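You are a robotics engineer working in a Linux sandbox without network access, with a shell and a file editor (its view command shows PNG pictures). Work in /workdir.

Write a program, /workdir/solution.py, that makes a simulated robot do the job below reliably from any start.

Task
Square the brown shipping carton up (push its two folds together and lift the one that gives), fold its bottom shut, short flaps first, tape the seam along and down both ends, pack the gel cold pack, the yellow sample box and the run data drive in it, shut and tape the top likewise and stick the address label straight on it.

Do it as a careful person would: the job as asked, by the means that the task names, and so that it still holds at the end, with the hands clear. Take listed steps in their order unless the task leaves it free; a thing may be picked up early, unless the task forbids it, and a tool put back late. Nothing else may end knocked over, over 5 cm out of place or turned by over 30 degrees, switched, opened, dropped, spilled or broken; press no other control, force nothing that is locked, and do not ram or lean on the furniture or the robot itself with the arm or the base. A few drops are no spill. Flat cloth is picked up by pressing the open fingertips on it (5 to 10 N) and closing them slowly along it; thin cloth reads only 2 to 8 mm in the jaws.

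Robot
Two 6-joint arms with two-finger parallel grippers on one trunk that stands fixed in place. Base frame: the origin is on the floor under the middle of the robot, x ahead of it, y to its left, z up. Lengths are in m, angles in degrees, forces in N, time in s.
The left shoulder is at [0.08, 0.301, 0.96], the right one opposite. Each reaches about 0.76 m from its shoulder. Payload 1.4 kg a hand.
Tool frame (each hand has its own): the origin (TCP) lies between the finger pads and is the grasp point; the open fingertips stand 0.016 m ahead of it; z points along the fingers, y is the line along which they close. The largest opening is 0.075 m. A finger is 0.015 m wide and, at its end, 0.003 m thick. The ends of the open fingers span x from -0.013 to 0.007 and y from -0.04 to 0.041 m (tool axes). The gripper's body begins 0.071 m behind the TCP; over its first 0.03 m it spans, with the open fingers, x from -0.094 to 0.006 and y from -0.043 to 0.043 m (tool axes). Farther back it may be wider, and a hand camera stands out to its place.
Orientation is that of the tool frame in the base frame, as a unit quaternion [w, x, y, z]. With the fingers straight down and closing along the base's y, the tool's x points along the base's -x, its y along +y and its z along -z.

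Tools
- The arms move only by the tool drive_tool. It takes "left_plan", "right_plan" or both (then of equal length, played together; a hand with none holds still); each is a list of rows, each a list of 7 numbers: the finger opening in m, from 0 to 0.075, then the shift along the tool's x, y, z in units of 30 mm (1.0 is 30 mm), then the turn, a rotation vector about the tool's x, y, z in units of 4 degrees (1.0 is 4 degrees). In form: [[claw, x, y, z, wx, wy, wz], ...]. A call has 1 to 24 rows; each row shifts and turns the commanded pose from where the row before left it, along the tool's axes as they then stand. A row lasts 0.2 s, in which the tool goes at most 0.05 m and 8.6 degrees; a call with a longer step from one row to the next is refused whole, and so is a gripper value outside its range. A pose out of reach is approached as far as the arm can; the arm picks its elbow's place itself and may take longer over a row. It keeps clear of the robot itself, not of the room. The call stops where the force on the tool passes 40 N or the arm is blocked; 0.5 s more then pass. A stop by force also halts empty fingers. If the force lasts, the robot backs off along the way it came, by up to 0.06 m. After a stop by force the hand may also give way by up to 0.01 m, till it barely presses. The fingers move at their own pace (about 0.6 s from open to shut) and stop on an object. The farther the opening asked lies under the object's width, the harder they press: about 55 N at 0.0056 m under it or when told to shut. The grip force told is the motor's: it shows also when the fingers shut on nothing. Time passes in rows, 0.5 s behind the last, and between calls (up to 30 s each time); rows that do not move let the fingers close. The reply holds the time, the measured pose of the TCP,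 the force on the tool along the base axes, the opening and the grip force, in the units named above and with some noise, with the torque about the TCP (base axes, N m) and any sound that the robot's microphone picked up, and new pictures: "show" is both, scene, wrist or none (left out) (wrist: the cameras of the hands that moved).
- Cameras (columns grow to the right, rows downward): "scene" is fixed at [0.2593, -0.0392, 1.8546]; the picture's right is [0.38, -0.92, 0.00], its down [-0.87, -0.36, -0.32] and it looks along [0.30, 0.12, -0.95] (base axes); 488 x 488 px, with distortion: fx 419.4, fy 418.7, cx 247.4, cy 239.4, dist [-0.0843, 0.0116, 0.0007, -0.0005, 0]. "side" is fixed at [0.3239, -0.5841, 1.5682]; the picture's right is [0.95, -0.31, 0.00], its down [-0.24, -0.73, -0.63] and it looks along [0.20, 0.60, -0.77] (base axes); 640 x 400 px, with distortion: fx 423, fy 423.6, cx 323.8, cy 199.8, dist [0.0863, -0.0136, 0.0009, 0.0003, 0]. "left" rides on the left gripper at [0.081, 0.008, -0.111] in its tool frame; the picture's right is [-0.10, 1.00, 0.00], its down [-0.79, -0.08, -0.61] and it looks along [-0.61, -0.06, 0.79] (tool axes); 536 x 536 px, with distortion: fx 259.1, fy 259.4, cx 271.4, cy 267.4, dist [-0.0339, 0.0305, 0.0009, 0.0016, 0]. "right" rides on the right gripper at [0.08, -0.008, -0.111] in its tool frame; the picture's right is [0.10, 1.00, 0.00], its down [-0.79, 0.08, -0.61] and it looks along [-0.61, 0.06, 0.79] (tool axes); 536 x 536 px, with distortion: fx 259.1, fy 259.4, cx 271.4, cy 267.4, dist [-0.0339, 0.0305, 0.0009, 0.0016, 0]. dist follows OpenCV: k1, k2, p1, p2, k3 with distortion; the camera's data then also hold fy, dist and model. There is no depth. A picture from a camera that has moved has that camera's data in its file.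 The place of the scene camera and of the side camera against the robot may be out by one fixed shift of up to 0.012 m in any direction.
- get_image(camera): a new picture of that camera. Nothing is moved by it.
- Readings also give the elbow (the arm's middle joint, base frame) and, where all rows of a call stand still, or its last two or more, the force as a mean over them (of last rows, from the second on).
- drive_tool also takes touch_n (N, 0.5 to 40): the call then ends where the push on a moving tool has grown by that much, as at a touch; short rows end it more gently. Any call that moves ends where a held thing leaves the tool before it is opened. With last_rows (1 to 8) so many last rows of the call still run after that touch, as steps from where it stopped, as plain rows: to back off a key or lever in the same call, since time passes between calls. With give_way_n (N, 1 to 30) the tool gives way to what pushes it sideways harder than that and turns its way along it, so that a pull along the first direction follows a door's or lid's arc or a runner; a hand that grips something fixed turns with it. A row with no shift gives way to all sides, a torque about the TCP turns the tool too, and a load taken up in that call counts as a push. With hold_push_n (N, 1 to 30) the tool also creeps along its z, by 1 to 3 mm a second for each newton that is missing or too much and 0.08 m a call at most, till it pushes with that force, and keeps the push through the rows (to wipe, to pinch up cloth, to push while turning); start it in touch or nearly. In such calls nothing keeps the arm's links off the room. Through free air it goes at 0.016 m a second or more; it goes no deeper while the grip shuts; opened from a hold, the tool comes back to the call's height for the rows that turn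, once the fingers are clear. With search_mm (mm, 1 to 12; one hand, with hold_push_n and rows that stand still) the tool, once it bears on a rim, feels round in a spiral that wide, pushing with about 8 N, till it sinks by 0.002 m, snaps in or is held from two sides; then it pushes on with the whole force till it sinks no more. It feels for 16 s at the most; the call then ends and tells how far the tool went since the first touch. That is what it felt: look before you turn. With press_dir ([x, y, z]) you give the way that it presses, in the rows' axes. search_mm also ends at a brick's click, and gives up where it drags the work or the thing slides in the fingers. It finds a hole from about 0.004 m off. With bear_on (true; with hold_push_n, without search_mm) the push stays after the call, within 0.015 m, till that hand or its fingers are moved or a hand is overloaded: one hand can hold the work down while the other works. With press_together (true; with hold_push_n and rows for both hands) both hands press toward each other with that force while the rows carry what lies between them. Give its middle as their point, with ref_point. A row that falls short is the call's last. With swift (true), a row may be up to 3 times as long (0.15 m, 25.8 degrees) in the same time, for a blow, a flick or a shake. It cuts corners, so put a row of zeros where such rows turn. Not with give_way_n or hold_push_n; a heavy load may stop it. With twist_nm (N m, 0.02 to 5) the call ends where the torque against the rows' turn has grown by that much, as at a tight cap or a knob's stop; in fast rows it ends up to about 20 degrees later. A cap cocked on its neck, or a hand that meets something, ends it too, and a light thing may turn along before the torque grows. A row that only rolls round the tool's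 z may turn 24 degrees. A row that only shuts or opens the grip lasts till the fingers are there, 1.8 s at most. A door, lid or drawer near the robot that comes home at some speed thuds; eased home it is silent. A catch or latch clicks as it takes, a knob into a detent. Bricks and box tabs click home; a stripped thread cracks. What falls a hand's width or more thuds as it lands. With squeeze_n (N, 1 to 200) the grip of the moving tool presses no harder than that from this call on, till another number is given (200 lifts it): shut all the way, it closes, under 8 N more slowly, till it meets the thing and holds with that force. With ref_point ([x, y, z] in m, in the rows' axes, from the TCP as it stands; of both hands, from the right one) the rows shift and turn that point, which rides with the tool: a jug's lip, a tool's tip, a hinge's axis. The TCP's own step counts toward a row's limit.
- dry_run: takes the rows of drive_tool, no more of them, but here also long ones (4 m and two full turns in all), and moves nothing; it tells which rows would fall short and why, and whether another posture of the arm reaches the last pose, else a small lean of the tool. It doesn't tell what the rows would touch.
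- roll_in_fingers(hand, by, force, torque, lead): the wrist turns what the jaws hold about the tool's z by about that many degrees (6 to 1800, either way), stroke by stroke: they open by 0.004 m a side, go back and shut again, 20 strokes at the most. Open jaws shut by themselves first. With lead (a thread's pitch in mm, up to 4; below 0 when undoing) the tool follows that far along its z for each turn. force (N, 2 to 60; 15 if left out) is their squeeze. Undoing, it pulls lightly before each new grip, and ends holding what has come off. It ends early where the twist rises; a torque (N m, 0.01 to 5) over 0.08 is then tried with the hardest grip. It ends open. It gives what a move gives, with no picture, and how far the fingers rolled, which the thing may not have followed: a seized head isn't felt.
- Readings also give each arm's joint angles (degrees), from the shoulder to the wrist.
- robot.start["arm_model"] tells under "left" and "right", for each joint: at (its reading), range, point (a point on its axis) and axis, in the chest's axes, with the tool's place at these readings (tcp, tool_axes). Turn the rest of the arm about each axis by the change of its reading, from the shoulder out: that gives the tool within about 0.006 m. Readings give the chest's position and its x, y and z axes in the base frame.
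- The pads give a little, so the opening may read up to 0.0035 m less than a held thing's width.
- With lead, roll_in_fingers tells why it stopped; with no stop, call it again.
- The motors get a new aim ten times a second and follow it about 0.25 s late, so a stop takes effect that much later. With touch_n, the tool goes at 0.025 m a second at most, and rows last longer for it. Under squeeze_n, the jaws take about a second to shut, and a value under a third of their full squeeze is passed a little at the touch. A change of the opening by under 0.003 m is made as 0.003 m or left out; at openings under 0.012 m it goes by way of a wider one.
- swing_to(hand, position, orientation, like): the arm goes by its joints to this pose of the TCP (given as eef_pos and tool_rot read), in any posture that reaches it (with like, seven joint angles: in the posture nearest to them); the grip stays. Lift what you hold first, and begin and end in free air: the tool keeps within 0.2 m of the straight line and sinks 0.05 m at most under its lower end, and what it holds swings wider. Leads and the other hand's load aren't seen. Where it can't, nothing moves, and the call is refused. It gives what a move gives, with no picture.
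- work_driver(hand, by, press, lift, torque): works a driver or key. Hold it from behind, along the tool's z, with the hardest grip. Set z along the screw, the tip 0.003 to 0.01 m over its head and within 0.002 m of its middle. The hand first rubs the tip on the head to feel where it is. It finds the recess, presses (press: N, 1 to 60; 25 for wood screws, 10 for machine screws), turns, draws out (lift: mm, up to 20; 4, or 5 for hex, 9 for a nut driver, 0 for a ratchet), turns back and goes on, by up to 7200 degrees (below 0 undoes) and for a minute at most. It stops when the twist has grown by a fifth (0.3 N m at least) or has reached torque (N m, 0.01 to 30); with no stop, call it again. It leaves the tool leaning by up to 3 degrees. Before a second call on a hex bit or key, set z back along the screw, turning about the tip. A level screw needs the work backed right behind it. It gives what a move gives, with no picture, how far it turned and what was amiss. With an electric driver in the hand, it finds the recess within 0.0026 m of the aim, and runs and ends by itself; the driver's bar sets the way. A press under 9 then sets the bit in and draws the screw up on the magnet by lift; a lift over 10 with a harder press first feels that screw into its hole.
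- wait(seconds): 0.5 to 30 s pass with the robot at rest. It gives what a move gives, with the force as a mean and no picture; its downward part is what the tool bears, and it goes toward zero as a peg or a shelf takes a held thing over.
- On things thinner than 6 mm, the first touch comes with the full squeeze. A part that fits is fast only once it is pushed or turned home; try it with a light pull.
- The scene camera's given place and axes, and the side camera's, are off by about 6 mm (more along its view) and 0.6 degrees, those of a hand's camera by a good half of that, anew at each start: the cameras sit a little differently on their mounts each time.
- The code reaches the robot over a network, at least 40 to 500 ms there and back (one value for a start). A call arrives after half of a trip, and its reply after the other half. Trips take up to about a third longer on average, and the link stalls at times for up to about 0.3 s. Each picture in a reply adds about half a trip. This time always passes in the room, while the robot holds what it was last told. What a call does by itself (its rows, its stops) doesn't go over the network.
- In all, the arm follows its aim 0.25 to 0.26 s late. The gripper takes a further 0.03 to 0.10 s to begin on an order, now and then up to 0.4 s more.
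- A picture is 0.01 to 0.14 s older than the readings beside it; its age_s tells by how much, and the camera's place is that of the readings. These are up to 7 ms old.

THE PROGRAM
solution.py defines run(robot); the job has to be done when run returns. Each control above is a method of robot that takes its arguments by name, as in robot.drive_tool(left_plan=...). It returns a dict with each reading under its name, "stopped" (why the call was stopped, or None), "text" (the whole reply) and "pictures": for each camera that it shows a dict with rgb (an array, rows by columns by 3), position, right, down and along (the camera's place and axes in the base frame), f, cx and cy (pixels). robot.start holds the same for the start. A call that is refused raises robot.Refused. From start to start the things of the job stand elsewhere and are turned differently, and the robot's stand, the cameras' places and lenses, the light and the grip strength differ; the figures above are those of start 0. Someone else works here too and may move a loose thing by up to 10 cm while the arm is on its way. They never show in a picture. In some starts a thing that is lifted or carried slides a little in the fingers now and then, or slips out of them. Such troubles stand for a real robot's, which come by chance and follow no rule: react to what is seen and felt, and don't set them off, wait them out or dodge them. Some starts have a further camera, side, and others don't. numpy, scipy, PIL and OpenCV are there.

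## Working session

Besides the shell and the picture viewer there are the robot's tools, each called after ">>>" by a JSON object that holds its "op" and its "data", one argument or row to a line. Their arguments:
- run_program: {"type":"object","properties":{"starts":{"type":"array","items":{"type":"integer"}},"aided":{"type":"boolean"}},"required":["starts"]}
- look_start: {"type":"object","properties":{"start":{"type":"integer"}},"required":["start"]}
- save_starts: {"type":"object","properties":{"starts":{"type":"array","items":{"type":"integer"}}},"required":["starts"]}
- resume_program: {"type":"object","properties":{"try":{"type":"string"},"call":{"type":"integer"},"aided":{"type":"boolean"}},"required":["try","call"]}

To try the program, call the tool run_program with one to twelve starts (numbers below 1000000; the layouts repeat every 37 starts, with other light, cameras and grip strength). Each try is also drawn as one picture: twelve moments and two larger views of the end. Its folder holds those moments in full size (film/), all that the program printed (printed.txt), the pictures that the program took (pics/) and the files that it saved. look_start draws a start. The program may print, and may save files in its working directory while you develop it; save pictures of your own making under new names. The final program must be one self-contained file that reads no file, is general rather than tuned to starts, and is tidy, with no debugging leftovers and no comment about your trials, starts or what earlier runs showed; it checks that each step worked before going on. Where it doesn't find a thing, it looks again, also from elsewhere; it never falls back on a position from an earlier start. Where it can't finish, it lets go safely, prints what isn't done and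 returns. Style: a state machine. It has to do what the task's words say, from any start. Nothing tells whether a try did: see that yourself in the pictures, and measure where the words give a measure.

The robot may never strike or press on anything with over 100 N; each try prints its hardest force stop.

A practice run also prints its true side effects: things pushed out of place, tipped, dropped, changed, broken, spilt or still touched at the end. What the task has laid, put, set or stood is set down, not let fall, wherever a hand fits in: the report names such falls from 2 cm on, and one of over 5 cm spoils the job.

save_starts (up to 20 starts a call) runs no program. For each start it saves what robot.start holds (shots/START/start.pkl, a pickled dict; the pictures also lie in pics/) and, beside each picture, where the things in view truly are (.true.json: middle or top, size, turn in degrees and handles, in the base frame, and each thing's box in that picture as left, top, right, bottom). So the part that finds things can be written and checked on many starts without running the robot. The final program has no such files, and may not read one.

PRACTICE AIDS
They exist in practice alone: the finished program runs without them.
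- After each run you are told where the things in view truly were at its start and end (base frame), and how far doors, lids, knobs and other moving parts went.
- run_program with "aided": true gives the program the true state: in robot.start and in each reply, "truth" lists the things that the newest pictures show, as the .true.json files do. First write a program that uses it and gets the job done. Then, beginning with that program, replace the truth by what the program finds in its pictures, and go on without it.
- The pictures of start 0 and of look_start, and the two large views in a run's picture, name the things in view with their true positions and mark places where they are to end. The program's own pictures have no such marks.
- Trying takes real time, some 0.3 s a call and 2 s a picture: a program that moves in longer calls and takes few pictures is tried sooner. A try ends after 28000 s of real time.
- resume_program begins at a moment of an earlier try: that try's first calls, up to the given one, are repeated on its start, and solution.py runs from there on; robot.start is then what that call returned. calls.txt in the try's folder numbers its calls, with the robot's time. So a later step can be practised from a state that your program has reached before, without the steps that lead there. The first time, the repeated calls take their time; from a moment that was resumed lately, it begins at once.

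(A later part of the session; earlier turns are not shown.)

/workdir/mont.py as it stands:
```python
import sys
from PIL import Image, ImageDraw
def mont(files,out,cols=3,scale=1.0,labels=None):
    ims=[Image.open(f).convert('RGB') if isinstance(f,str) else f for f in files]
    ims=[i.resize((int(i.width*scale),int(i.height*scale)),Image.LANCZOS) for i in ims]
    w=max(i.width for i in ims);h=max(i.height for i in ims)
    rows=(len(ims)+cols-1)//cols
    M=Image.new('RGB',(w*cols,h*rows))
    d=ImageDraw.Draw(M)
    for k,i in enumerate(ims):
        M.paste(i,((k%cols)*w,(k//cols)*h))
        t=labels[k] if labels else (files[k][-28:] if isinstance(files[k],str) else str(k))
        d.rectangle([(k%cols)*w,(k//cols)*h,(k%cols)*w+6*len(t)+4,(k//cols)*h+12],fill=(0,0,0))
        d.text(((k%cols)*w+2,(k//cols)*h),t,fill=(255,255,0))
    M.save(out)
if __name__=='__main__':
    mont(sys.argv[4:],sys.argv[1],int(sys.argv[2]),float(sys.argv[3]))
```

```bash
cd /workdir; for d in runs/134_*; do echo $d; grep "FD\|pinch\|!!\|>>" $d/log.txt | cut -c1-200; done; cp old/final_c21a.py solution.py
```

```text
runs/134_start236
FD pinched feeder [22, 0, 42] -1 t 0 a 0  label [-4, 0, 81] 0 t 0 a 0 tcp [-60, 33, 94] 0.0 [0, -1, -1]
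FD out feeder [22, 0, 42] -1 t 0 a 0  label [-9, 7, 150] -4 t 54 a 0 tcp [-59, 32, 183] 0.0 [0, 1, 0]
pinch [-0.059, 0.033, 0.0] -75 -0.375
FD laid feeder [22, 0, 42] -1 t 0 a 0  label [36, -15, 80] 0 t 0 a 0 tcp [-21, 17, 95] 0.012 [1, -1, -2]
runs/134_start256
FD pinched feeder [27, 1, 42] 0 t 0 a 0  label [1, 1, 81] 0 t 0 a 0 tcp [-59, 32, 93] 0.0 [0, 1, 0]
FD out feeder [27, 1, 42] 0 t 0 a 0  label [-6, 10, 150] -3 t 54 a 0 tcp [-60, 32, 182] 0.0 [0, 0, 0]
pinch [-0.059, 0.033, 0.0] -75 -0.375
FD laid feeder [27, 1, 42] 0 t 0 a 0  label [40, -12, 80] 1 t 0 a 0 tcp [-19, 18, 94] 0.012 [1, -1, -1]
runs/134_start306
FD pinched feeder [26, -1, 42] 0 t 0 a 0  label [0, -1, 81] 0 t 0 a 0 tcp [-58, 32, 93] 0.0 [1, 0, 1]
FD out feeder [26, -1, 42] 0 t 0 a 0  label [-6, 8, 149] -3 t 53 a 0 tcp [-57, 33, 181] 0.0 [1, -1, 1]
pinch [-0.059, 0.033, 0.0] -75 -0.375
FD laid feeder [26, -1, 42] 0 t 0 a 0  label [39, -14, 80] 0 t 0 a 0 tcp [-21, 16, 94] 0.012 [-1, 1, -1]
runs/134_start307
FD pinched feeder [23, 3, 42] -1 t 0 a 0  label [-3, 3, 81] -2 t 2 a 0 tcp [-57, 32, 93] 0.0 [0, 1, 0]
FD out feeder [23, 3, 42] -1 t 0 a 0  label [-12, 11, 149] -6 t 54 a 0 tcp [-59, 32, 180] 0.0 [0, 1, 0]
pinch [-0.059, 0.033, 0.0] -75 -0.375
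FD laid feeder [23, 3, 42] -1 t 0 a 0  label [33, -12, 80] -2 t 0 a 0 tcp [-20, 17, 94] 0.012 [0, 0, -1]
runs/134_start310
FD pinched feeder [23, 0, 42] -1 t 0 a 0  label [-3, -1, 81] 0 t 0 a 0 tcp [-59, 32, 93] 0.0 [-1, 1, 0]
FD out feeder [23, 0, 42] 0 t 0 a 0  label [-13, 5, 151] -4 t 54 a 0 tcp [-61, 29, 182] 0.0 [-1, 2, 0]
pinch [-0.059, 0.033, 0.0] -75 -0.375
FD laid feeder [23, 0, 42] 0 t 0 a 0  label [36, -16, 80] 0 t 0 a 0 tcp [-20, 14, 95] 0.012 [-2, 1, -1]
runs/134_start313
  >>#29 ["right hand out of reach, approached as far as the arm can: row 3 (row 3: the arm would meet the robot's body; short by 0.005 m and 0.0 degrees)"]
FD pinched feeder [23, 4, 42] 0 t 0 a 0  label [-3, 4, 81] 0 t 0 a 0 tcp [-60, 32, 92] 0.0 [-1, 1, 0]
FD out feeder [23, 4, 42] 0 t 0 a 0  label [-11, 12, 149] -4 t 54 a 0 tcp [-61, 33, 181] 0.0 [0, -1, 0]
pinch [-0.059, 0.033, 0.0] -75 -0.375
FD laid feeder [23, 4, 42] 0 t 0 a 0  label [36, -10, 80] 0 t 0 a 0 tcp [-21, 18, 94] 0.012 [0, -2, -2]
```

```bash
cd /workdir && python3 final.py && cp solution.py old/final_c22a.py && cp -r src old/src_c22a && diff old/final_c21a.py solution.py
```

```text
lines 2625 longest 151
undefined set()
unused set()
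dev words ['log', 'told']
2302,2303c2302,2305
<     OPTIONS = grid((-75, -62, -88, -50, 62, 50, 75), (68, 60, 52))
<     PINCHES = np.array([pose((-0.047, -0.028 * np.sign(yaw), 0), aim(yaw, pitch, 90 * np.sign(yaw))) for yaw, pitch in OPTIONS])
---
>     # The fingers' heading and pitch, and the gap that they leave to the feeder's lip.
>     OPTIONS = grid((-75, -62, -88, -50, 62, 50, 75), (68, 60, 52), (0.009, 0.004, -0.002))
>     PINCHES = np.array([pose((-0.035 - abs(yaw) / 5000 - gap, -0.033 * np.sign(yaw), 0), aim(yaw, pitch, 90 * np.sign(yaw)))
>                         for yaw, pitch, gap in OPTIONS])
2319,2321c2321,2322
<         F, (yaw, pitch) = moved(self.bench.places["address label"], LABEL_HEIGHT * UP), self.OPTIONS.T
<         stacks = [F @ pose((-out, 0, up)) @ self.PINCHES for out, up in ((0, 0), (0.01, 0.02), (0.01, 0.05), (0.01, 0.1))]
<         stacks.insert(0, self.back(stacks[0], 0.04))
---
>         F, (yaw, pitch, gap) = moved(self.bench.places["address label"], LABEL_HEIGHT * UP), self.OPTIONS.T
>         stacks = [self.back(F @ self.PINCHES, *shift) for shift in ((0.03, 0.011), (0, 0.011), (0, 0.05), (0, 0.1))]
2323c2324
<         i = np.argmax(np.minimum(value, 0.3) + pitch / 80 - (yaw > 0) / 10 - np.abs(np.abs(yaw) - 70) / 500)
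---
>         i = np.argmax(np.minimum(value, 0.3) + pitch / 80 - (yaw > 0) / 10 - np.abs(np.abs(yaw) - 70) / 500 + 7 * gap)
2345c2346
<         """Lift the label till it comes off, at which it slides out and turns a little."""
---
>         """Pinch the label and lift it off. Jaws that don't shut have caught the feeder's lip too, and try again further out."""
2353,2355c2354,2360
<         arms.settle({"right": path[1]})
<         arms.grip("right", 0.0, squeeze_n=30)
<         arms.hold(0.5)
---
>         for short in (0, 0.005, 0.01):
>             arms.grip("right", 0.04)
>             arms.settle({"right": self.back(path[1], short)})
>             arms.grip("right", 0.0, squeeze_n=30)
>             arms.hold(0.5)
>             if arms.width("right") < 0.003:
>                 break
2357,2358c2362,2363
<             arms.move({"right": T}, 0.008)
<         self.hold(pose(1.16 * pinch[:3, 3], rz(-4 * np.sign(pinch[1, 3])) @ pinch[:3, :3]))
---
>             arms.move({"right": self.back(T, short)}, 0.008)
>         self.hold(self.back(pinch, short))
```

>>> {"op": "run_program", "data": {
  "starts": [318,319,320,321,322,323,324,325,326,327,328,329]
}}

```text
start 318: the program ran to its end; ended at 1442 s after 770 calls; force stops 0; side effects: none; picture: runs/135_start318/film.png
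truly, at the start (base frame, m): brown shipping carton middle [0.367, 0.218, 0.742], turned -91.0 degrees; gel cold pack middle [0.412, 0.656, 0.757], turned 142.0 degrees; brown shipping carton inside top [0.323, 0.219, 0.828], turned -91.0 degrees; yellow sample box middle [0.348, 0.59, 0.765], turned 139.0 degrees; run data drive middle [0.284, 0.524, 0.754], turned 135.0 degrees; address label middle [0.4, -0.3, 0.821], turned -85.0 degrees; brown shipping carton back bottom flap middle [0.272, 0.049, 0.752], turned to 0.0 degrees (shut 90.0, open 0.0); brown shipping carton back wall middle [0.366, 0.048, 0.752], turned to 178.0 degrees (shut 90.0, open 0.0); outgoing goods board middle [0.348, 0.59, 0.742], turned 136.0 degrees; brown shipping carton back top flap middle [0.459, 0.047, 0.752], turned to 0.0 degrees (shut 90.0, open 0.0); blue tape gun middle [0.43, -0.142, 0.774], turned 15.0 degrees; brown shipping carton front bottom flap middle [0.273, 0.219, 0.742], turned to 0.0 degrees (shut 90.0, open 0.0); brown shipping carton left bottom flap middle [0.278, 0.254, 0.749], turned to 0.0 degrees (shut 90.0, open 0.0); brown shipping carton left wall middle [0.368, 0.253, 0.749], turned to 2.0 degrees (shut 90.0, open 0.0); brown shipping carton front top flap middle [0.461, 0.217, 0.742], turned to 0.0 degrees (shut 90.0, open 0.0); packing tool board middle [0.448, -0.22, 0.742], turned -85.0 degrees
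truly, at the end (base frame, m): brown shipping carton middle [0.427, 0.171, 0.792], turned -44.0 degrees; address label middle [0.345, 0.08, 0.845], turned 45.0 degrees; outgoing goods board middle [0.348, 0.59, 0.742], turned 136.0 degrees; label feeder middle [0.426, -0.297, 0.782], turned -85.0 degrees; brown shipping carton left wall middle [0.28, 0.194, 0.792], turned to 89.5 degrees (shut 90.0, open 0.0); brown shipping carton left top flap middle [0.311, 0.164, 0.839], turned to 89.9 degrees (shut 90.0, open 0.0)
truly, parts that move: brown shipping carton back bottom flap turns from 90 (shut) to 0 (open) degrees: 0 at the start, -7.6 to 90.3 on the way, 90 at the end; brown shipping carton back wall turns from 90 (shut) to 0 (open) degrees: 178 at the start, 45 to 178 on the way, 90.5 at the end; brown shipping carton back top flap turns from 90 (shut) to 0 (open) degrees: 0 at the start, 0 to 90.3 on the way, 90.2 at the end; brown shipping carton front bottom flap turns from 90 (shut) to 0 (open) degrees: 0 at the start, 0 to 90.3 on the way, 90 at the end; brown shipping carton left bottom flap turns from 90 (shut) to 0 (open) degrees: 0 at the start, 0 to 157.3 on the way, 89.7 at the end; brown shipping carton left wall turns from 90 (shut) to 0 (open) degrees: 2 at the start, 2 to 135 on the way, 89.5 at the end; brown shipping carton front top flap turns from 90 (shut) to 0 (open) degrees: 0 at the start, -2.8 to 90.3 on the way, 90.2 at the end; brown shipping carton left top flap turns from 90 (shut) to 0 (open) degrees: 0 at the start, 0 to 152.2 on the way, 89.9 at the end
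The carton is packed, taped and labelled.

start 319: the program ran to its end; ended at 258 s after 141 calls; force stops 0; side effects: none; picture: runs/135_start319/film.png
truly, at the start (base frame, m): brown shipping carton middle [0.366, 0.08, 0.742], turned -110.0 degrees; gel cold pack middle [0.444, 0.504, 0.757], turned 177.0 degrees; brown shipping carton inside top [0.324, 0.095, 0.828], turned -110.0 degrees; yellow sample box middle [0.428, 0.414, 0.765], turned 173.0 degrees; run data drive middle [0.412, 0.323, 0.754], turned 169.0 degrees; address label middle [0.328, -0.468, 0.821], turned -94.0 degrees; brown shipping carton back bottom flap middle [0.22, -0.048, 0.752], turned to 0.0 degrees (shut 90.0, open 0.0); brown shipping carton back wall middle [0.308, -0.08, 0.752], turned to 178.0 degrees (shut 90.0, open 0.0); brown shipping carton back top flap middle [0.397, -0.112, 0.752], turned to 0.0 degrees (shut 90.0, open 0.0); brown shipping carton front bottom flap middle [0.278, 0.112, 0.742], turned to 0.0 degrees (shut 90.0, open 0.0); brown shipping carton left bottom flap middle [0.293, 0.144, 0.749], turned to 0.0 degrees (shut 90.0, open 0.0); brown shipping carton left wall middle [0.378, 0.113, 0.749], turned to 2.0 degrees (shut 90.0, open 0.0); brown shipping carton front top flap middle [0.454, 0.048, 0.742], turned to 0.0 degrees (shut 90.0, open 0.0); brown shipping carton left top flap middle [0.463, 0.082, 0.749], turned to 0.0 degrees (shut 90.0, open 0.0); outgoing goods board middle [0.428, 0.414, 0.742], turned 170.0 degrees; blue tape gun middle [0.383, -0.318, 0.774], turned 6.0 degrees
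truly, at the end (base frame, m): brown shipping carton middle [0.399, -0.037, 0.742], turned -81.0 degrees; gel cold pack middle [0.444, 0.504, 0.757], turned 177.0 degrees; brown shipping carton inside top [0.355, -0.044, 0.828], turned -81.0 degrees; yellow sample box middle [0.428, 0.414, 0.765], turned 173.0 degrees; run data drive middle [0.412, 0.323, 0.754], turned 169.0 degrees; address label middle [0.328, -0.468, 0.821], turned -94.0 degrees; label feeder middle [0.354, -0.47, 0.782], turned -94.0 degrees; packing tool board middle [0.388, -0.397, 0.742], turned -94.0 degrees; outgoing goods board middle [0.428, 0.414, 0.742], turned 170.0 degrees; blue tape gun middle [0.383, -0.318, 0.774], turned 6.0 degrees; brown shipping carton right bottom flap middle [0.34, -0.242, 0.786], turned to -1.4 degrees (shut 90.0, open 0.0); brown shipping carton back bottom flap middle [0.328, -0.193, 0.836], turned to 0.5 degrees (shut 90.0, open 0.0); brown shipping carton right wall middle [0.429, -0.228, 0.787], turned to 32.2 degrees (shut 90.0, open 0.0); brown shipping carton back wall middle [0.421, -0.179, 0.836], turned to 147.8 degrees (shut 90.0, open 0.0)
truly, parts that move: brown shipping carton back bottom flap turns from 90 (shut) to 0 (open) degrees: 0 at the start, 0 to 1 on the way, 0.5 at the end; brown shipping carton back wall turns from 90 (shut) to 0 (open) degrees: 178 at the start, 54 to 178 on the way, 147.8 at the end; brown shipping carton back top flap turns from 90 (shut) to 0 (open) degrees: 0 at the start, 0 to 0 on the way, 0 at the end; brown shipping carton front bottom flap turns from 90 (shut) to 0 (open) degrees: 0 at the start, 0 to 0.1 on the way, -0 at the end; brown shipping carton left bottom flap turns from 90 (shut) to 0 (open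) degrees: 0 at the start, 0 to 0 on the way, 0 at the end; brown shipping carton left wall turns from 90 (shut) to 0 (open) degrees: 2 at the start, 2 to 126 on the way, 32.2 at the end; brown shipping carton front top flap turns from 90 (shut) to 0 (open) degrees: 0 at the start, 0 to 0.5 on the way, 0.4 at the end; brown shipping carton left top flap turns from 90 (shut) to 0 (open) degrees: 0 at the start, 0 to 0 on the way, 0 at the end
Stopped because the arms can't reach to square the carton. Not done: square the carton up, shut and tape its bottom, pack the gel cold pack, pack the yellow sample box, pack the run data drive, shut and tape its top, stick the label on.

start 320: the program ran to its end; ended at 1111 s after 798 calls; force stops 0; side effects: none; picture: runs/135_start320/film.png
truly, at the start (base frame, m): brown shipping carton middle [0.45, 0.076, 0.742], turned -114.0 degrees; gel cold pack middle [0.513, 0.383, 0.757], turned 53.0 degrees; brown shipping carton inside top [0.409, 0.094, 0.828], turned -114.0 degrees; yellow sample box middle [0.446, 0.447, 0.765], turned 49.0 degrees; run data drive middle [0.38, 0.511, 0.754], turned 45.0 degrees; address label middle [0.348, -0.469, 0.821], turned -95.0 degrees; label feeder middle [0.374, -0.471, 0.782], turned -95.0 degrees; blue tape gun middle [0.405, -0.319, 0.774], turned 5.0 degrees; packing tool board middle [0.409, -0.398, 0.742], turned -95.0 degrees; outgoing goods board middle [0.446, 0.447, 0.742], turned 46.0 degrees; brown shipping carton right top flap middle [0.45, -0.148, 0.745], turned to -0.0 degrees (shut 90.0, open 0.0); brown shipping carton right wall middle [0.368, -0.112, 0.745], turned to 2.0 degrees (shut 90.0, open 0.0); brown shipping carton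 back top flap middle [0.468, -0.118, 0.752], turned to 0.0 degrees (shut 90.0, open 0.0); brown shipping carton right bottom flap middle [0.286, -0.076, 0.745], turned to -0.0 degrees (shut 90.0, open 0.0); brown shipping carton back wall middle [0.382, -0.08, 0.752], turned to 178.0 degrees (shut 90.0, open 0.0); brown shipping carton back bottom flap middle [0.296, -0.042, 0.752], turned to 0.0 degrees (shut 90.0, open 0.0)
truly, at the end (base frame, m): brown shipping carton middle [0.463, 0.082, 0.792], turned -35.0 degrees; address label middle [0.388, -0.022, 0.845], turned 56.0 degrees; label feeder middle [0.374, -0.471, 0.782], turned -95.0 degrees; packing tool board middle [0.409, -0.398, 0.742], turned -95.0 degrees; outgoing goods board middle [0.446, 0.447, 0.742], turned 46.0 degrees; blue tape gun middle [0.412, -0.319, 0.774], turned 5.0 degrees
truly, parts that move: brown shipping carton right top flap turns from 90 (shut) to 0 (open) degrees: -0 at the start, -0 to 158.8 on the way, 91.7 at the end; brown shipping carton right wall turns from 90 (shut) to 0 (open) degrees: 2 at the start, 2 to 135 on the way, 90.2 at the end; brown shipping carton back top flap turns from 90 (shut) to 0 (open) degrees: 0 at the start, 0 to 90.3 on the way, 90.2 at the end; brown shipping carton right bottom flap turns from 90 (shut) to 0 (open) degrees: -0 at the start, -1.8 to 161.5 on the way, 89.7 at the end; brown shipping carton back wall turns from 90 (shut) to 0 (open) degrees: 178 at the start, 45 to 178 on the way, 89.8 at the end; brown shipping carton back bottom flap turns from 90 (shut) to 0 (open) degrees: 0 at the start, -8.3 to 90.3 on the way, 90 at the end; brown shipping carton left bottom flap turns from 90 (shut) to 0 (open) degrees: 0 at the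 start, 0 to 152.4 on the way, 89.7 at the end; brown shipping carton front bottom flap turns from 90 (shut) to 0 (open) degrees: 0 at the start, 0 to 90.3 on the way, 90 at the end
The carton is packed, taped and labelled.

start 321: the program ran to its end; ended at 1255 s after 781 calls; force stops 0; side effects: none; picture: runs/135_start321/film.png
truly, at the start (base frame, m): brown shipping carton middle [0.516, 0.068, 0.742], turned -84.0 degrees; gel cold pack middle [0.4, 0.388, 0.757], turned -106.0 degrees; brown shipping carton inside top [0.471, 0.064, 0.829], turned -84.0 degrees; yellow sample box middle [0.485, 0.352, 0.765], turned -110.0 degrees; run data drive middle [0.57, 0.317, 0.754], turned -113.0 degrees; address label middle [0.474, -0.506, 0.821], turned -90.0 degrees; brown shipping carton back bottom flap middle [0.439, -0.11, 0.752], turned to 0.0 degrees (shut 90.0, open 0.0); brown shipping carton front bottom flap middle [0.422, 0.059, 0.742], turned to -0.0 degrees (shut 90.0, open 0.0); brown shipping carton right bottom flap middle [0.447, -0.145, 0.745], turned to -0.0 degrees (shut 90.0, open 0.0); brown shipping carton left bottom flap middle [0.423, 0.094, 0.749], turned to 0.0 degrees (shut 90.0, open 0.0); brown shipping carton back wall middle [0.533, -0.101, 0.752], turned to 178.0 degrees (shut 90.0, open 0.0); brown shipping carton right wall middle [0.536, -0.136, 0.745], turned to 2.0 degrees (shut 90.0, open 0.0); brown shipping carton left wall middle [0.512, 0.103, 0.749], turned to 2.0 degrees (shut 90.0, open 0.0); outgoing goods board middle [0.485, 0.352, 0.742], turned -113.0 degrees; brown shipping carton back top flap middle [0.626, -0.091, 0.752], turned to 0.0 degrees (shut 90.0, open 0.0); brown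 shipping carton front top flap middle [0.609, 0.078, 0.742], turned to -0.0 degrees (shut 90.0, open 0.0)
truly, at the end (base frame, m): brown shipping carton middle [0.525, 0.059, 0.792], turned -51.0 degrees; address label middle [0.423, -0.019, 0.845], turned 38.0 degrees; label feeder middle [0.5, -0.506, 0.782], turned -90.0 degrees; outgoing goods board middle [0.485, 0.352, 0.742], turned -113.0 degrees; packing tool board middle [0.528, -0.43, 0.742], turned -90.0 degrees
truly, parts that move: brown shipping carton back bottom flap turns from 90 (shut) to 0 (open) degrees: 0 at the start, -7.9 to 90.3 on the way, 90 at the end; brown shipping carton front bottom flap turns from 90 (shut) to 0 (open) degrees: -0 at the start, -0 to 90.3 on the way, 90 at the end; brown shipping carton right bottom flap turns from 90 (shut) to 0 (open) degrees: -0 at the start, -0 to 158.1 on the way, 89.7 at the end; brown shipping carton left bottom flap turns from 90 (shut) to 0 (open) degrees: 0 at the start, 0 to 154.6 on the way, 89.7 at the end; brown shipping carton back wall turns from 90 (shut) to 0 (open) degrees: 178 at the start, 45 to 178 on the way, 92.1 at the end; brown shipping carton right wall turns from 90 (shut) to 0 (open) degrees: 2 at the start, 2 to 135 on the way, 87.9 at the end; brown shipping carton left wall turns from 90 (shut) to 0 (open) degrees: 2 at the start, 2 to 135 on the way, 87.9 at the end; brown shipping carton back top flap turns from 90 (shut) to 0 (open) degrees: 0 at the start, 0 to 90.3 on the way, 90.2 at the end
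The carton is packed, taped and labelled.

start 322: the program ran to its end; ended at 1244 s after 786 calls; force stops 0; side effects: none; picture: runs/135_start322/film.png
truly, at the start (base frame, m): brown shipping carton middle [0.532, 0.107, 0.742], turned -95.0 degrees; gel cold pack middle [0.554, 0.478, 0.757], turned 112.0 degrees; brown shipping carton inside top [0.488, 0.11, 0.828], turned -95.0 degrees; yellow sample box middle [0.466, 0.453, 0.765], turned 109.0 degrees; run data drive middle [0.377, 0.428, 0.754], turned 105.0 degrees; address label middle [0.469, -0.439, 0.821], turned -89.0 degrees; brown shipping carton back bottom flap middle [0.424, -0.055, 0.752], turned to 0.0 degrees (shut 90.0, open 0.0); brown shipping carton right bottom flap middle [0.425, -0.09, 0.745], turned to -0.0 degrees (shut 90.0, open 0.0); brown shipping carton front bottom flap middle [0.439, 0.115, 0.742], turned to 0.0 degrees (shut 90.0, open 0.0); brown shipping carton left bottom flap middle [0.446, 0.149, 0.749], turned to 0.0 degrees (shut 90.0, open 0.0); brown shipping carton back wall middle [0.518, -0.063, 0.752], turned to 178.0 degrees (shut 90.0, open 0.0); brown shipping carton right wall middle [0.515, -0.098, 0.745], turned to 2.0 degrees (shut 90.0, open 0.0); outgoing goods board middle [0.466, 0.453, 0.742], turned 106.0 degrees; brown shipping carton left wall middle [0.535, 0.142, 0.749], turned to 2.0 degrees (shut 90.0, open 0.0); brown shipping carton back top flap middle [0.611, -0.071, 0.752], turned to 0.0 degrees (shut 90.0, open 0.0); blue tape gun middle [0.511, -0.285, 0.774], turned 11.0 degrees
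truly, at the end (base frame, m): brown shipping carton middle [0.515, 0.082, 0.792], turned -50.0 degrees; address label middle [0.419, -0.003, 0.845], turned 41.0 degrees; label feeder middle [0.495, -0.439, 0.782], turned -89.0 degrees; outgoing goods board middle [0.466, 0.453, 0.742], turned 106.0 degrees; packing tool board middle [0.523, -0.364, 0.742], turned -89.0 degrees
truly, parts that move: brown shipping carton back bottom flap turns from 90 (shut) to 0 (open) degrees: 0 at the start, -8.4 to 90.3 on the way, 90 at the end; brown shipping carton right bottom flap turns from 90 (shut) to 0 (open) degrees: -0 at the start, -0 to 160.2 on the way, 89.7 at the end; brown shipping carton front bottom flap turns from 90 (shut) to 0 (open) degrees: 0 at the start, 0 to 90.3 on the way, 90 at the end; brown shipping carton left bottom flap turns from 90 (shut) to 0 (open) degrees: 0 at the start, 0 to 157.6 on the way, 89.8 at the end; brown shipping carton back wall turns from 90 (shut) to 0 (open) degrees: 178 at the start, 45 to 178 on the way, 92.3 at the end; brown shipping carton right wall turns from 90 (shut) to 0 (open) degrees: 2 at the start, 2 to 135 on the way, 87.7 at the end; brown shipping carton left wall turns from 90 (shut) to 0 (open) degrees: 2 at the start, 2 to 135 on the way, 87.7 at the end; brown shipping carton back top flap turns from 90 (shut) to 0 (open) degrees: 0 at the start, 0 to 90.3 on the way, 90.2 at the end
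The carton is packed, taped and labelled.

start 323: the program ran to its end; ended at 1411 s after 791 calls; force stops 0; side effects: none; picture: runs/135_start323/film.png
truly, at the start (base frame, m): brown shipping carton middle [0.485, 0.092, 0.742], turned -91.0 degrees; gel cold pack middle [0.572, 0.549, 0.757], turned -174.0 degrees; brown shipping carton inside top [0.44, 0.094, 0.828], turned -91.0 degrees; yellow sample box middle [0.57, 0.457, 0.765], turned -178.0 degrees; run data drive middle [0.569, 0.365, 0.754], turned 178.0 degrees; address label middle [0.398, -0.422, 0.821], turned -94.0 degrees; brown shipping carton back bottom flap middle [0.387, -0.075, 0.752], turned to 0.0 degrees (shut 90.0, open 0.0); brown shipping carton front bottom flap middle [0.391, 0.095, 0.742], turned to 0.0 degrees (shut 90.0, open 0.0); brown shipping carton back wall middle [0.481, -0.077, 0.752], turned to 178.0 degrees (shut 90.0, open 0.0); brown shipping carton left bottom flap middle [0.396, 0.13, 0.749], turned to 0.0 degrees (shut 90.0, open 0.0); brown shipping carton left wall middle [0.486, 0.128, 0.749], turned to 2.0 degrees (shut 90.0, open 0.0); blue tape gun middle [0.454, -0.272, 0.774], turned 6.0 degrees; brown shipping carton back top flap middle [0.575, -0.08, 0.752], turned to 0.0 degrees (shut 90.0, open 0.0); brown shipping carton front top flap middle [0.579, 0.09, 0.742], turned to 0.0 degrees (shut 90.0, open 0.0); brown shipping carton left top flap middle [0.576, 0.125, 0.749], turned to 0.0 degrees (shut 90.0, open 0.0); packing tool board middle [0.458, -0.352, 0.742], turned -94.0 degrees
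truly, at the end (base frame, m): brown shipping carton middle [0.522, 0.077, 0.792], turned -50.0 degrees; address label middle [0.423, -0.011, 0.845], turned 39.0 degrees; label feeder middle [0.424, -0.424, 0.782], turned -95.0 degrees; packing tool board middle [0.458, -0.352, 0.742], turned -95.0 degrees
truly, parts that move: brown shipping carton back bottom flap turns from 90 (shut) to 0 (open) degrees: 0 at the start, -8.5 to 90.3 on the way, 90 at the end; brown shipping carton front bottom flap turns from 90 (shut) to 0 (open) degrees: 0 at the start, 0 to 90.3 on the way, 90 at the end; brown shipping carton back wall turns from 90 (shut) to 0 (open) degrees: 178 at the start, 45 to 178 on the way, 92.3 at the end; brown shipping carton left bottom flap turns from 90 (shut) to 0 (open) degrees: 0 at the start, 0 to 157.1 on the way, 89.7 at the end; brown shipping carton left wall turns from 90 (shut) to 0 (open) degrees: 2 at the start, 2 to 135 on the way, 87.7 at the end; brown shipping carton back top flap turns from 90 (shut) to 0 (open) degrees: 0 at the start, 0 to 90.3 on the way, 90.2 at the end; brown shipping carton front top flap turns from 90 (shut) to 0 (open) degrees: 0 at the start, 0 to 90.3 on the way, 90.2 at the end; brown shipping carton left top flap turns from 90 (shut) to 0 (open) degrees: 0 at the start, 0 to 149.7 on the way, 90.5 at the end
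The carton is packed, taped and labelled.

start 324: the program ran to its end; ended at 1111 s after 750 calls; force stops 0; side effects: none; picture: runs/135_start324/film.png
truly, at the start (base frame, m): brown shipping carton middle [0.4, 0.091, 0.742], turned -69.0 degrees; gel cold pack middle [0.369, 0.46, 0.757], turned -107.0 degrees; brown shipping carton inside top [0.359, 0.075, 0.828], turned -69.0 degrees; yellow sample box middle [0.453, 0.422, 0.765], turned -111.0 degrees; run data drive middle [0.537, 0.385, 0.754], turned -115.0 degrees; address label middle [0.386, -0.455, 0.821], turned -80.0 degrees; brown shipping carton front bottom flap middle [0.313, 0.057, 0.742], turned to 0.0 degrees (shut 90.0, open 0.0); brown shipping carton left bottom flap middle [0.304, 0.092, 0.749], turned to 0.0 degrees (shut 90.0, open 0.0); brown shipping carton back bottom flap middle [0.374, -0.101, 0.752], turned to 0.0 degrees (shut 90.0, open 0.0); brown shipping carton left wall middle [0.388, 0.124, 0.749], turned to 2.0 degrees (shut 90.0, open 0.0); brown shipping carton back wall middle [0.462, -0.067, 0.752], turned to 178.0 degrees (shut 90.0, open 0.0); brown shipping carton front top flap middle [0.488, 0.125, 0.742], turned to 0.0 degrees (shut 90.0, open 0.0); brown shipping carton left top flap middle [0.472, 0.157, 0.749], turned to 0.0 degrees (shut 90.0, open 0.0); outgoing goods board middle [0.453, 0.422, 0.742], turned -114.0 degrees; brown shipping carton back top flap middle [0.549, -0.033, 0.752], turned to 0.0 degrees (shut 90.0, open 0.0); blue tape gun middle [0.404, -0.296, 0.774], turned 20.0 degrees
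truly, at the end (base frame, m): brown shipping carton middle [0.503, 0.06, 0.792], turned -50.0 degrees; address label middle [0.408, -0.027, 0.845], turned 37.0 degrees; label feeder middle [0.412, -0.451, 0.782], turned -80.0 degrees; packing tool board middle [0.428, -0.372, 0.742], turned -80.0 degrees; outgoing goods board middle [0.453, 0.422, 0.742], turned -114.0 degrees; blue tape gun middle [0.409, -0.297, 0.774], turned 19.0 degrees
truly, parts that move: brown shipping carton front bottom flap turns from 90 (shut) to 0 (open) degrees: 0 at the start, 0 to 90.3 on the way, 90 at the end; brown shipping carton left bottom flap turns from 90 (shut) to 0 (open) degrees: 0 at the start, 0 to 159.7 on the way, 89.7 at the end; brown shipping carton back bottom flap turns from 90 (shut) to 0 (open) degrees: 0 at the start, -8.7 to 90.3 on the way, 90 at the end; brown shipping carton left wall turns from 90 (shut) to 0 (open) degrees: 2 at the start, 2 to 135 on the way, 87.9 at the end; brown shipping carton back wall turns from 90 (shut) to 0 (open) degrees: 178 at the start, 45 to 178 on the way, 92.1 at the end; brown shipping carton front top flap turns from 90 (shut) to 0 (open) degrees: 0 at the start, 0 to 90.3 on the way, 90.2 at the end; brown shipping carton left top flap turns from 90 (shut) to 0 (open) degrees: 0 at the start, 0 to 151.3 on the way, 89.9 at the end; brown shipping carton back top flap turns from 90 (shut) to 0 (open) degrees: 0 at the start, 0 to 90.3 on the way, 90.2 at the end
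The carton is packed, taped and labelled.

start 325: the program ran to its end; ended at 1194 s after 796 calls; force stops 0; side effects: none; picture: runs/135_start325/film.png
truly, at the start (base frame, m): brown shipping carton middle [0.449, -0.02, 0.742], turned -104.0 degrees; gel cold pack middle [0.456, 0.405, 0.757], turned -174.0 degrees; brown shipping carton inside top [0.406, -0.009, 0.828], turned -104.0 degrees; yellow sample box middle [0.454, 0.313, 0.765], turned -178.0 degrees; run data drive middle [0.453, 0.221, 0.754], turned 178.0 degrees; address label middle [0.335, -0.543, 0.821], turned -92.0 degrees; brown shipping carton left bottom flap middle [0.371, 0.036, 0.749], turned to 0.0 degrees (shut 90.0, open 0.0); label feeder middle [0.361, -0.544, 0.782], turned -92.0 degrees; brown shipping carton front bottom flap middle [0.358, 0.003, 0.742], turned to 0.0 degrees (shut 90.0, open 0.0); blue tape gun middle [0.384, -0.39, 0.774], turned 8.0 degrees; packing tool board middle [0.392, -0.47, 0.742], turned -92.0 degrees; brown shipping carton left wall middle [0.458, 0.014, 0.749], turned to 2.0 degrees (shut 90.0, open 0.0); outgoing goods board middle [0.454, 0.313, 0.742], turned 179.0 degrees; brown shipping carton right bottom flap middle [0.311, -0.196, 0.745], turned to -0.0 degrees (shut 90.0, open 0.0); brown shipping carton left top flap middle [0.545, -0.008, 0.749], turned to 0.0 degrees (shut 90.0, open 0.0); brown shipping carton right wall middle [0.399, -0.219, 0.745], turned to 2.0 degrees (shut 90.0, open 0.0)
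truly, at the end (base frame, m): brown shipping carton middle [0.556, -0.012, 0.792], turned -49.0 degrees; address label middle [0.464, -0.096, 0.845], turned 41.0 degrees; label feeder middle [0.361, -0.545, 0.782], turned -91.0 degrees; packing tool board middle [0.392, -0.47, 0.742], turned -92.0 degrees; blue tape gun middle [0.39, -0.394, 0.774], turned 8.0 degrees; outgoing goods board middle [0.454, 0.313, 0.742], turned 179.0 degrees
truly, parts that move: brown shipping carton left bottom flap turns from 90 (shut) to 0 (open) degrees: 0 at the start, 0 to 154.7 on the way, 89.7 at the end; brown shipping carton front bottom flap turns from 90 (shut) to 0 (open) degrees: 0 at the start, -3.3 to 90.3 on the way, 90 at the end; brown shipping carton left wall turns from 90 (shut) to 0 (open) degrees: 2 at the start, 2 to 135 on the way, 88.5 at the end; brown shipping carton right bottom flap turns from 90 (shut) to 0 (open) degrees: -0 at the start, -0 to 161.7 on the way, 89.7 at the end; brown shipping carton left top flap turns from 90 (shut) to 0 (open) degrees: 0 at the start, 0 to 149.5 on the way, 89.9 at the end; brown shipping carton right wall turns from 90 (shut) to 0 (open) degrees: 2 at the start, 2 to 135 on the way, 88.5 at the end; brown shipping carton back bottom flap turns from 90 (shut) to 0 (open) degrees: 0 at the start, -26 to 90.2 on the way, 90 at the end; brown shipping carton back wall turns from 90 (shut) to 0 (open) degrees: 178 at the start, 45 to 178 on the way, 91.5 at the end
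The carton is packed, taped and labelled.

start 326: the program ran to its end; ended at 1094 s after 811 calls; force stops 0; side effects: none; picture: runs/135_start326/film.png
truly, at the start (base frame, m): brown shipping carton middle [0.444, 0.11, 0.742], turned -94.0 degrees; gel cold pack middle [0.444, 0.357, 0.757], turned 18.0 degrees; brown shipping carton inside top [0.399, 0.113, 0.828], turned -94.0 degrees; yellow sample box middle [0.426, 0.448, 0.765], turned 14.0 degrees; run data drive middle [0.409, 0.538, 0.754], turned 10.0 degrees; address label middle [0.361, -0.408, 0.821], turned -94.0 degrees; brown shipping carton back bottom flap middle [0.338, -0.053, 0.752], turned to 0.0 degrees (shut 90.0, open 0.0); brown shipping carton front bottom flap middle [0.35, 0.116, 0.742], turned to 0.0 degrees (shut 90.0, open 0.0); brown shipping carton back wall middle [0.432, -0.059, 0.752], turned to 178.0 degrees (shut 90.0, open 0.0); brown shipping carton left bottom flap middle [0.356, 0.151, 0.749], turned to 0.0 degrees (shut 90.0, open 0.0); brown shipping carton left wall middle [0.446, 0.145, 0.749], turned to 2.0 degrees (shut 90.0, open 0.0); outgoing goods board middle [0.426, 0.448, 0.742], turned 11.0 degrees; brown shipping carton back top flap middle [0.526, -0.066, 0.752], turned to 0.0 degrees (shut 90.0, open 0.0); blue tape gun middle [0.416, -0.257, 0.774], turned 6.0 degrees; brown shipping carton left top flap middle [0.536, 0.139, 0.749], turned to 0.0 degrees (shut 90.0, open 0.0); brown shipping carton front top flap middle [0.537, 0.104, 0.742], turned to 0.0 degrees (shut 90.0, open 0.0)
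truly, at the end (base frame, m): brown shipping carton middle [0.504, 0.048, 0.792], turned -49.0 degrees; address label middle [0.408, -0.036, 0.845], turned 40.0 degrees; label feeder middle [0.387, -0.41, 0.782], turned -94.0 degrees; outgoing goods board middle [0.426, 0.448, 0.742], turned 11.0 degrees; packing tool board middle [0.421, -0.337, 0.742], turned -94.0 degrees; blue tape gun middle [0.411, -0.257, 0.774], turned 6.0 degrees
truly, parts that move: brown shipping carton back bottom flap turns from 90 (shut) to 0 (open) degrees: 0 at the start, -8.4 to 90.3 on the way, 90 at the end; brown shipping carton front bottom flap turns from 90 (shut) to 0 (open) degrees: 0 at the start, 0 to 90.3 on the way, 90 at the end; brown shipping carton back wall turns from 90 (shut) to 0 (open) degrees: 178 at the start, 45 to 178 on the way, 91.4 at the end; brown shipping carton left bottom flap turns from 90 (shut) to 0 (open) degrees: 0 at the start, 0 to 158.9 on the way, 89.7 at the end; brown shipping carton left wall turns from 90 (shut) to 0 (open) degrees: 2 at the start, 2 to 126.2 on the way, 88.6 at the end; brown shipping carton back top flap turns from 90 (shut) to 0 (open) degrees: 0 at the start, -0.1 to 90.3 on the way, 90.1 at the end; brown shipping carton left top flap turns from 90 (shut) to 0 (open) degrees: 0 at the start, 0 to 153.6 on the way, 89.9 at the end; brown shipping carton front top flap turns from 90 (shut) to 0 (open) degrees: 0 at the start, -0.3 to 90.3 on the way, 90.1 at the end
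The carton is packed, taped and labelled.

start 327: the program ran to its end; ended at 1130 s after 832 calls; force stops 0; side effects: none; picture: runs/135_start327/film.png
truly, at the start (base frame, m): brown shipping carton middle [0.441, 0.119, 0.742], turned -84.0 degrees; gel cold pack middle [0.541, 0.524, 0.757], turned 164.0 degrees; brown shipping carton inside top [0.396, 0.114, 0.828], turned -84.0 degrees; yellow sample box middle [0.506, 0.439, 0.765], turned 161.0 degrees; run data drive middle [0.471, 0.353, 0.754], turned 157.0 degrees; address label middle [0.366, -0.416, 0.821], turned -91.0 degrees; brown shipping carton back bottom flap middle [0.366, -0.06, 0.752], turned to 0.0 degrees (shut 90.0, open 0.0); brown shipping carton front bottom flap middle [0.347, 0.109, 0.742], turned to 0.0 degrees (shut 90.0, open 0.0); brown shipping carton right bottom flap middle [0.373, -0.095, 0.745], turned to -0.0 degrees (shut 90.0, open 0.0); brown shipping carton left bottom flap middle [0.348, 0.144, 0.749], turned to 0.0 degrees (shut 90.0, open 0.0); brown shipping carton back wall middle [0.459, -0.05, 0.752], turned to 178.0 degrees (shut 90.0, open 0.0); brown shipping carton left wall middle [0.437, 0.154, 0.749], turned to 2.0 degrees (shut 90.0, open 0.0); brown shipping carton back top flap middle [0.552, -0.04, 0.752], turned to 0.0 degrees (shut 90.0, open 0.0); brown shipping carton front top flap middle [0.534, 0.129, 0.742], turned to 0.0 degrees (shut 90.0, open 0.0); brown shipping carton left top flap middle [0.526, 0.163, 0.749], turned to 0.0 degrees (shut 90.0, open 0.0); blue tape gun middle [0.413, -0.263, 0.774], turned 9.0 degrees
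truly, at the end (base frame, m): brown shipping carton middle [0.469, 0.106, 0.792], turned -44.0 degrees; address label middle [0.383, 0.01, 0.845], turned 46.0 degrees; label feeder middle [0.392, -0.416, 0.782], turned -91.0 degrees; packing tool board middle [0.422, -0.342, 0.742], turned -91.0 degrees; outgoing goods board middle [0.506, 0.439, 0.742], turned 158.0 degrees; blue tape gun middle [0.416, -0.265, 0.774], turned 8.0 degrees
truly, parts that move: brown shipping carton back bottom flap turns from 90 (shut) to 0 (open) degrees: 0 at the start, -8.3 to 90.3 on the way, 90 at the end; brown shipping carton front bottom flap turns from 90 (shut) to 0 (open) degrees: 0 at the start, -1.2 to 90.3 on the way, 90 at the end; brown shipping carton right bottom flap turns from 90 (shut) to 0 (open) degrees: -0 at the start, -0 to 157.3 on the way, 89.7 at the end; brown shipping carton left bottom flap turns from 90 (shut) to 0 (open) degrees: 0 at the start, 0 to 153.9 on the way, 89.7 at the end; brown shipping carton back wall turns from 90 (shut) to 0 (open) degrees: 178 at the start, 45 to 178 on the way, 92.3 at the end; brown shipping carton left wall turns from 90 (shut) to 0 (open) degrees: 2 at the start, 2 to 135 on the way, 87.7 at the end; brown shipping carton back top flap turns from 90 (shut) to 0 (open) degrees: 0 at the start, -0.3 to 90.3 on the way, 90.2 at the end; brown shipping carton front top flap turns from 90 (shut) to 0 (open) degrees: 0 at the start, -0.4 to 90.3 on the way, 90.2 at the end
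The carton is packed, taped and labelled.

start 328: the program ran to its end; ended at 1096 s after 820 calls; force stops 0; side effects: none; picture: runs/135_start328/film.png
truly, at the start (base frame, m): brown shipping carton middle [0.423, 0.151, 0.742], turned -87.0 degrees; gel cold pack middle [0.347, 0.422, 0.757], turned -63.0 degrees; brown shipping carton inside top [0.379, 0.148, 0.828], turned -87.0 degrees; yellow sample box middle [0.433, 0.454, 0.765], turned -67.0 degrees; run data drive middle [0.519, 0.486, 0.754], turned -70.0 degrees; address label middle [0.284, -0.37, 0.821], turned -97.0 degrees; brown shipping carton back bottom flap middle [0.339, -0.024, 0.752], turned to 0.0 degrees (shut 90.0, open 0.0); brown shipping carton back wall middle [0.433, -0.019, 0.752], turned to 178.0 degrees (shut 90.0, open 0.0); brown shipping carton left bottom flap middle [0.331, 0.181, 0.749], turned to 0.0 degrees (shut 90.0, open 0.0); brown shipping carton front bottom flap middle [0.329, 0.146, 0.742], turned to 0.0 degrees (shut 90.0, open 0.0); outgoing goods board middle [0.433, 0.454, 0.742], turned -70.0 degrees; brown shipping carton left wall middle [0.421, 0.186, 0.749], turned to 2.0 degrees (shut 90.0, open 0.0); blue tape gun middle [0.346, -0.223, 0.774], turned 3.0 degrees; brown shipping carton back top flap middle [0.526, -0.013, 0.752], turned to 0.0 degrees (shut 90.0, open 0.0); brown shipping carton left top flap middle [0.511, 0.191, 0.749], turned to 0.0 degrees (shut 90.0, open 0.0); brown shipping carton front top flap middle [0.517, 0.156, 0.742], turned to 0.0 degrees (shut 90.0, open 0.0)
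truly, at the end (base frame, m): brown shipping carton middle [0.476, 0.095, 0.792], turned -37.0 degrees; address label middle [0.393, -0.012, 0.845], turned -131.0 degrees; label feeder middle [0.31, -0.374, 0.782], turned -97.0 degrees; outgoing goods board middle [0.433, 0.454, 0.742], turned -70.0 degrees; packing tool board middle [0.348, -0.303, 0.742], turned -97.0 degrees; blue tape gun middle [0.348, -0.238, 0.774], turned 5.0 degrees
truly, parts that move: brown shipping carton back bottom flap turns from 90 (shut) to 0 (open) degrees: 0 at the start, -8.8 to 90.3 on the way, 90 at the end; brown shipping carton back wall turns from 90 (shut) to 0 (open) degrees: 178 at the start, 45 to 178 on the way, 91.5 at the end; brown shipping carton left bottom flap turns from 90 (shut) to 0 (open) degrees: 0 at the start, 0 to 159.5 on the way, 89.7 at the end; brown shipping carton front bottom flap turns from 90 (shut) to 0 (open) degrees: 0 at the start, -2.6 to 90.3 on the way, 90 at the end; brown shipping carton left wall turns from 90 (shut) to 0 (open) degrees: 2 at the start, 2 to 125.5 on the way, 88.5 at the end; brown shipping carton back top flap turns from 90 (shut) to 0 (open) degrees: 0 at the start, 0 to 90.3 on the way, 90.1 at the end; brown shipping carton left top flap turns from 90 (shut) to 0 (open) degrees: 0 at the start, 0 to 150.7 on the way, 89.9 at the end; brown shipping carton front top flap turns from 90 (shut) to 0 (open) degrees: 0 at the start, -0.4 to 90.3 on the way, 90.1 at the end
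The carton is packed, taped and labelled.

start 329: the program ran to its end; ended at 1170 s after 767 calls; force stops 0; side effects: none; picture: runs/135_start329/film.png
truly, at the start (base frame, m): brown shipping carton middle [0.433, 0.112, 0.742], turned -99.0 degrees; gel cold pack middle [0.355, 0.402, 0.757], turned -26.0 degrees; brown shipping carton inside top [0.389, 0.119, 0.828], turned -99.0 degrees; yellow sample box middle [0.404, 0.479, 0.765], turned -29.0 degrees; run data drive middle [0.453, 0.557, 0.754], turned -33.0 degrees; address label middle [0.318, -0.442, 0.821], turned -89.0 degrees; label feeder middle [0.344, -0.441, 0.782], turned -89.0 degrees; blue tape gun middle [0.36, -0.287, 0.774], turned 11.0 degrees; packing tool board middle [0.372, -0.366, 0.742], turned -89.0 degrees; outgoing goods board middle [0.404, 0.479, 0.742], turned -32.0 degrees; brown shipping carton right bottom flap middle [0.313, -0.077, 0.745], turned to -0.0 degrees (shut 90.0, open 0.0); brown shipping carton right wall middle [0.402, -0.091, 0.745], turned to 2.0 degrees (shut 90.0, open 0.0); brown shipping carton back bottom flap middle [0.314, -0.041, 0.752], turned to 0.0 degrees (shut 90.0, open 0.0); brown shipping carton back wall middle [0.407, -0.056, 0.752], turned to 178.0 degrees (shut 90.0, open 0.0); brown shipping carton back top flap middle [0.5, -0.07, 0.752], turned to 0.0 degrees (shut 90.0, open 0.0)
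truly, at the end (base frame, m): brown shipping carton middle [0.457, 0.087, 0.792], turned -34.0 degrees; address label middle [0.383, -0.019, 0.845], turned 56.0 degrees; label feeder middle [0.344, -0.443, 0.782], turned -89.0 degrees; outgoing goods board middle [0.404, 0.479, 0.742], turned -32.0 degrees; packing tool board middle [0.372, -0.367, 0.742], turned -89.0 degrees; blue tape gun middle [0.364, -0.288, 0.774], turned 10.0 degrees
truly, parts that move: brown shipping carton right bottom flap turns from 90 (shut) to 0 (open) degrees: -0 at the start, -0 to 154.2 on the way, 89.7 at the end; brown shipping carton right wall turns from 90 (shut) to 0 (open) degrees: 2 at the start, 2 to 135 on the way, 89.2 at the end; brown shipping carton back bottom flap turns from 90 (shut) to 0 (open) degrees: 0 at the start, -8.6 to 90.3 on the way, 90 at the end; brown shipping carton back wall turns from 90 (shut) to 0 (open) degrees: 178 at the start, 45 to 178 on the way, 90.8 at the end; brown shipping carton back top flap turns from 90 (shut) to 0 (open) degrees: 0 at the start, -0.1 to 90.3 on the way, 90.2 at the end; brown shipping carton front bottom flap turns from 90 (shut) to 0 (open) degrees: 0 at the start, 0 to 90.3 on the way, 90 at the end; brown shipping carton left bottom flap turns from 90 (shut) to 0 (open) degrees: 0 at the start, 0 to 155.9 on the way, 89.7 at the end; brown shipping carton left wall turns from 90 (shut) to 0 (open) degrees: 2 at the start, 2 to 135 on the way, 89.2 at the end
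The carton is packed, taped and labelled.
```

```bash
cd /workdir && cmp solution.py old/final_c22a.py && echo same && wc solution.py && cat /tmp/m.py && ls runs | tail -14
```

```text
same
  2624  16437 133812 solution.py
import glob, json, numpy as np
from PIL import Image, ImageDraw
from mont import mont
ends={305:(0.481,0.063,-38),306:(0.538,0.044,-56),307:(0.543,0.038,-49),308:(0.492,0.049,-50),309:(0.555,0.004,-56),310:(0.51,0.132,-36),311:(0.483,0.119,-40),312:(0.51,0.093,-46),313:(0.497,0.074,-45),314:(0.534,0.064,-50),315:(0.518,0.056,-50),316:(0.498,0.114,-52)}
ims=[];labs=[]
for s,(x,y,t) in ends.items():
    f=sorted(glob.glob('runs/129_start%d/pics/*_scene.png'%s))[-1]
    j=json.load(open(f[:-4]+'.json'))
    a=np.radians(t+90); c=np.array([x-0.085*np.cos(a),y-0.085*np.sin(a),0.82])-j['position']
    fx=j.get('f',j.get('fx'))
    u=j['cx']+fx*(c@j['right'])/(c@j['along']); v=j['cy']+fx*(c@j['down'])/(c@j['along'])
    r=0.19*fx/(c@j['along'])
    ims.append(Image.open(f).convert('RGB').crop((int(u-r),int(v-r),int(u+r),int(v+r))).resize((340,340),Image.LANCZOS)); labs.append('%d %s'%(s,f[-13:]))
mont(ims,'v/a.png',4,1,labs)
134_start310
134_start313
135_start318
135_start319
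135_start320
135_start321
135_start322
135_start323
135_start324
135_start325
135_start326
135_start327
135_start328
135_start329
```

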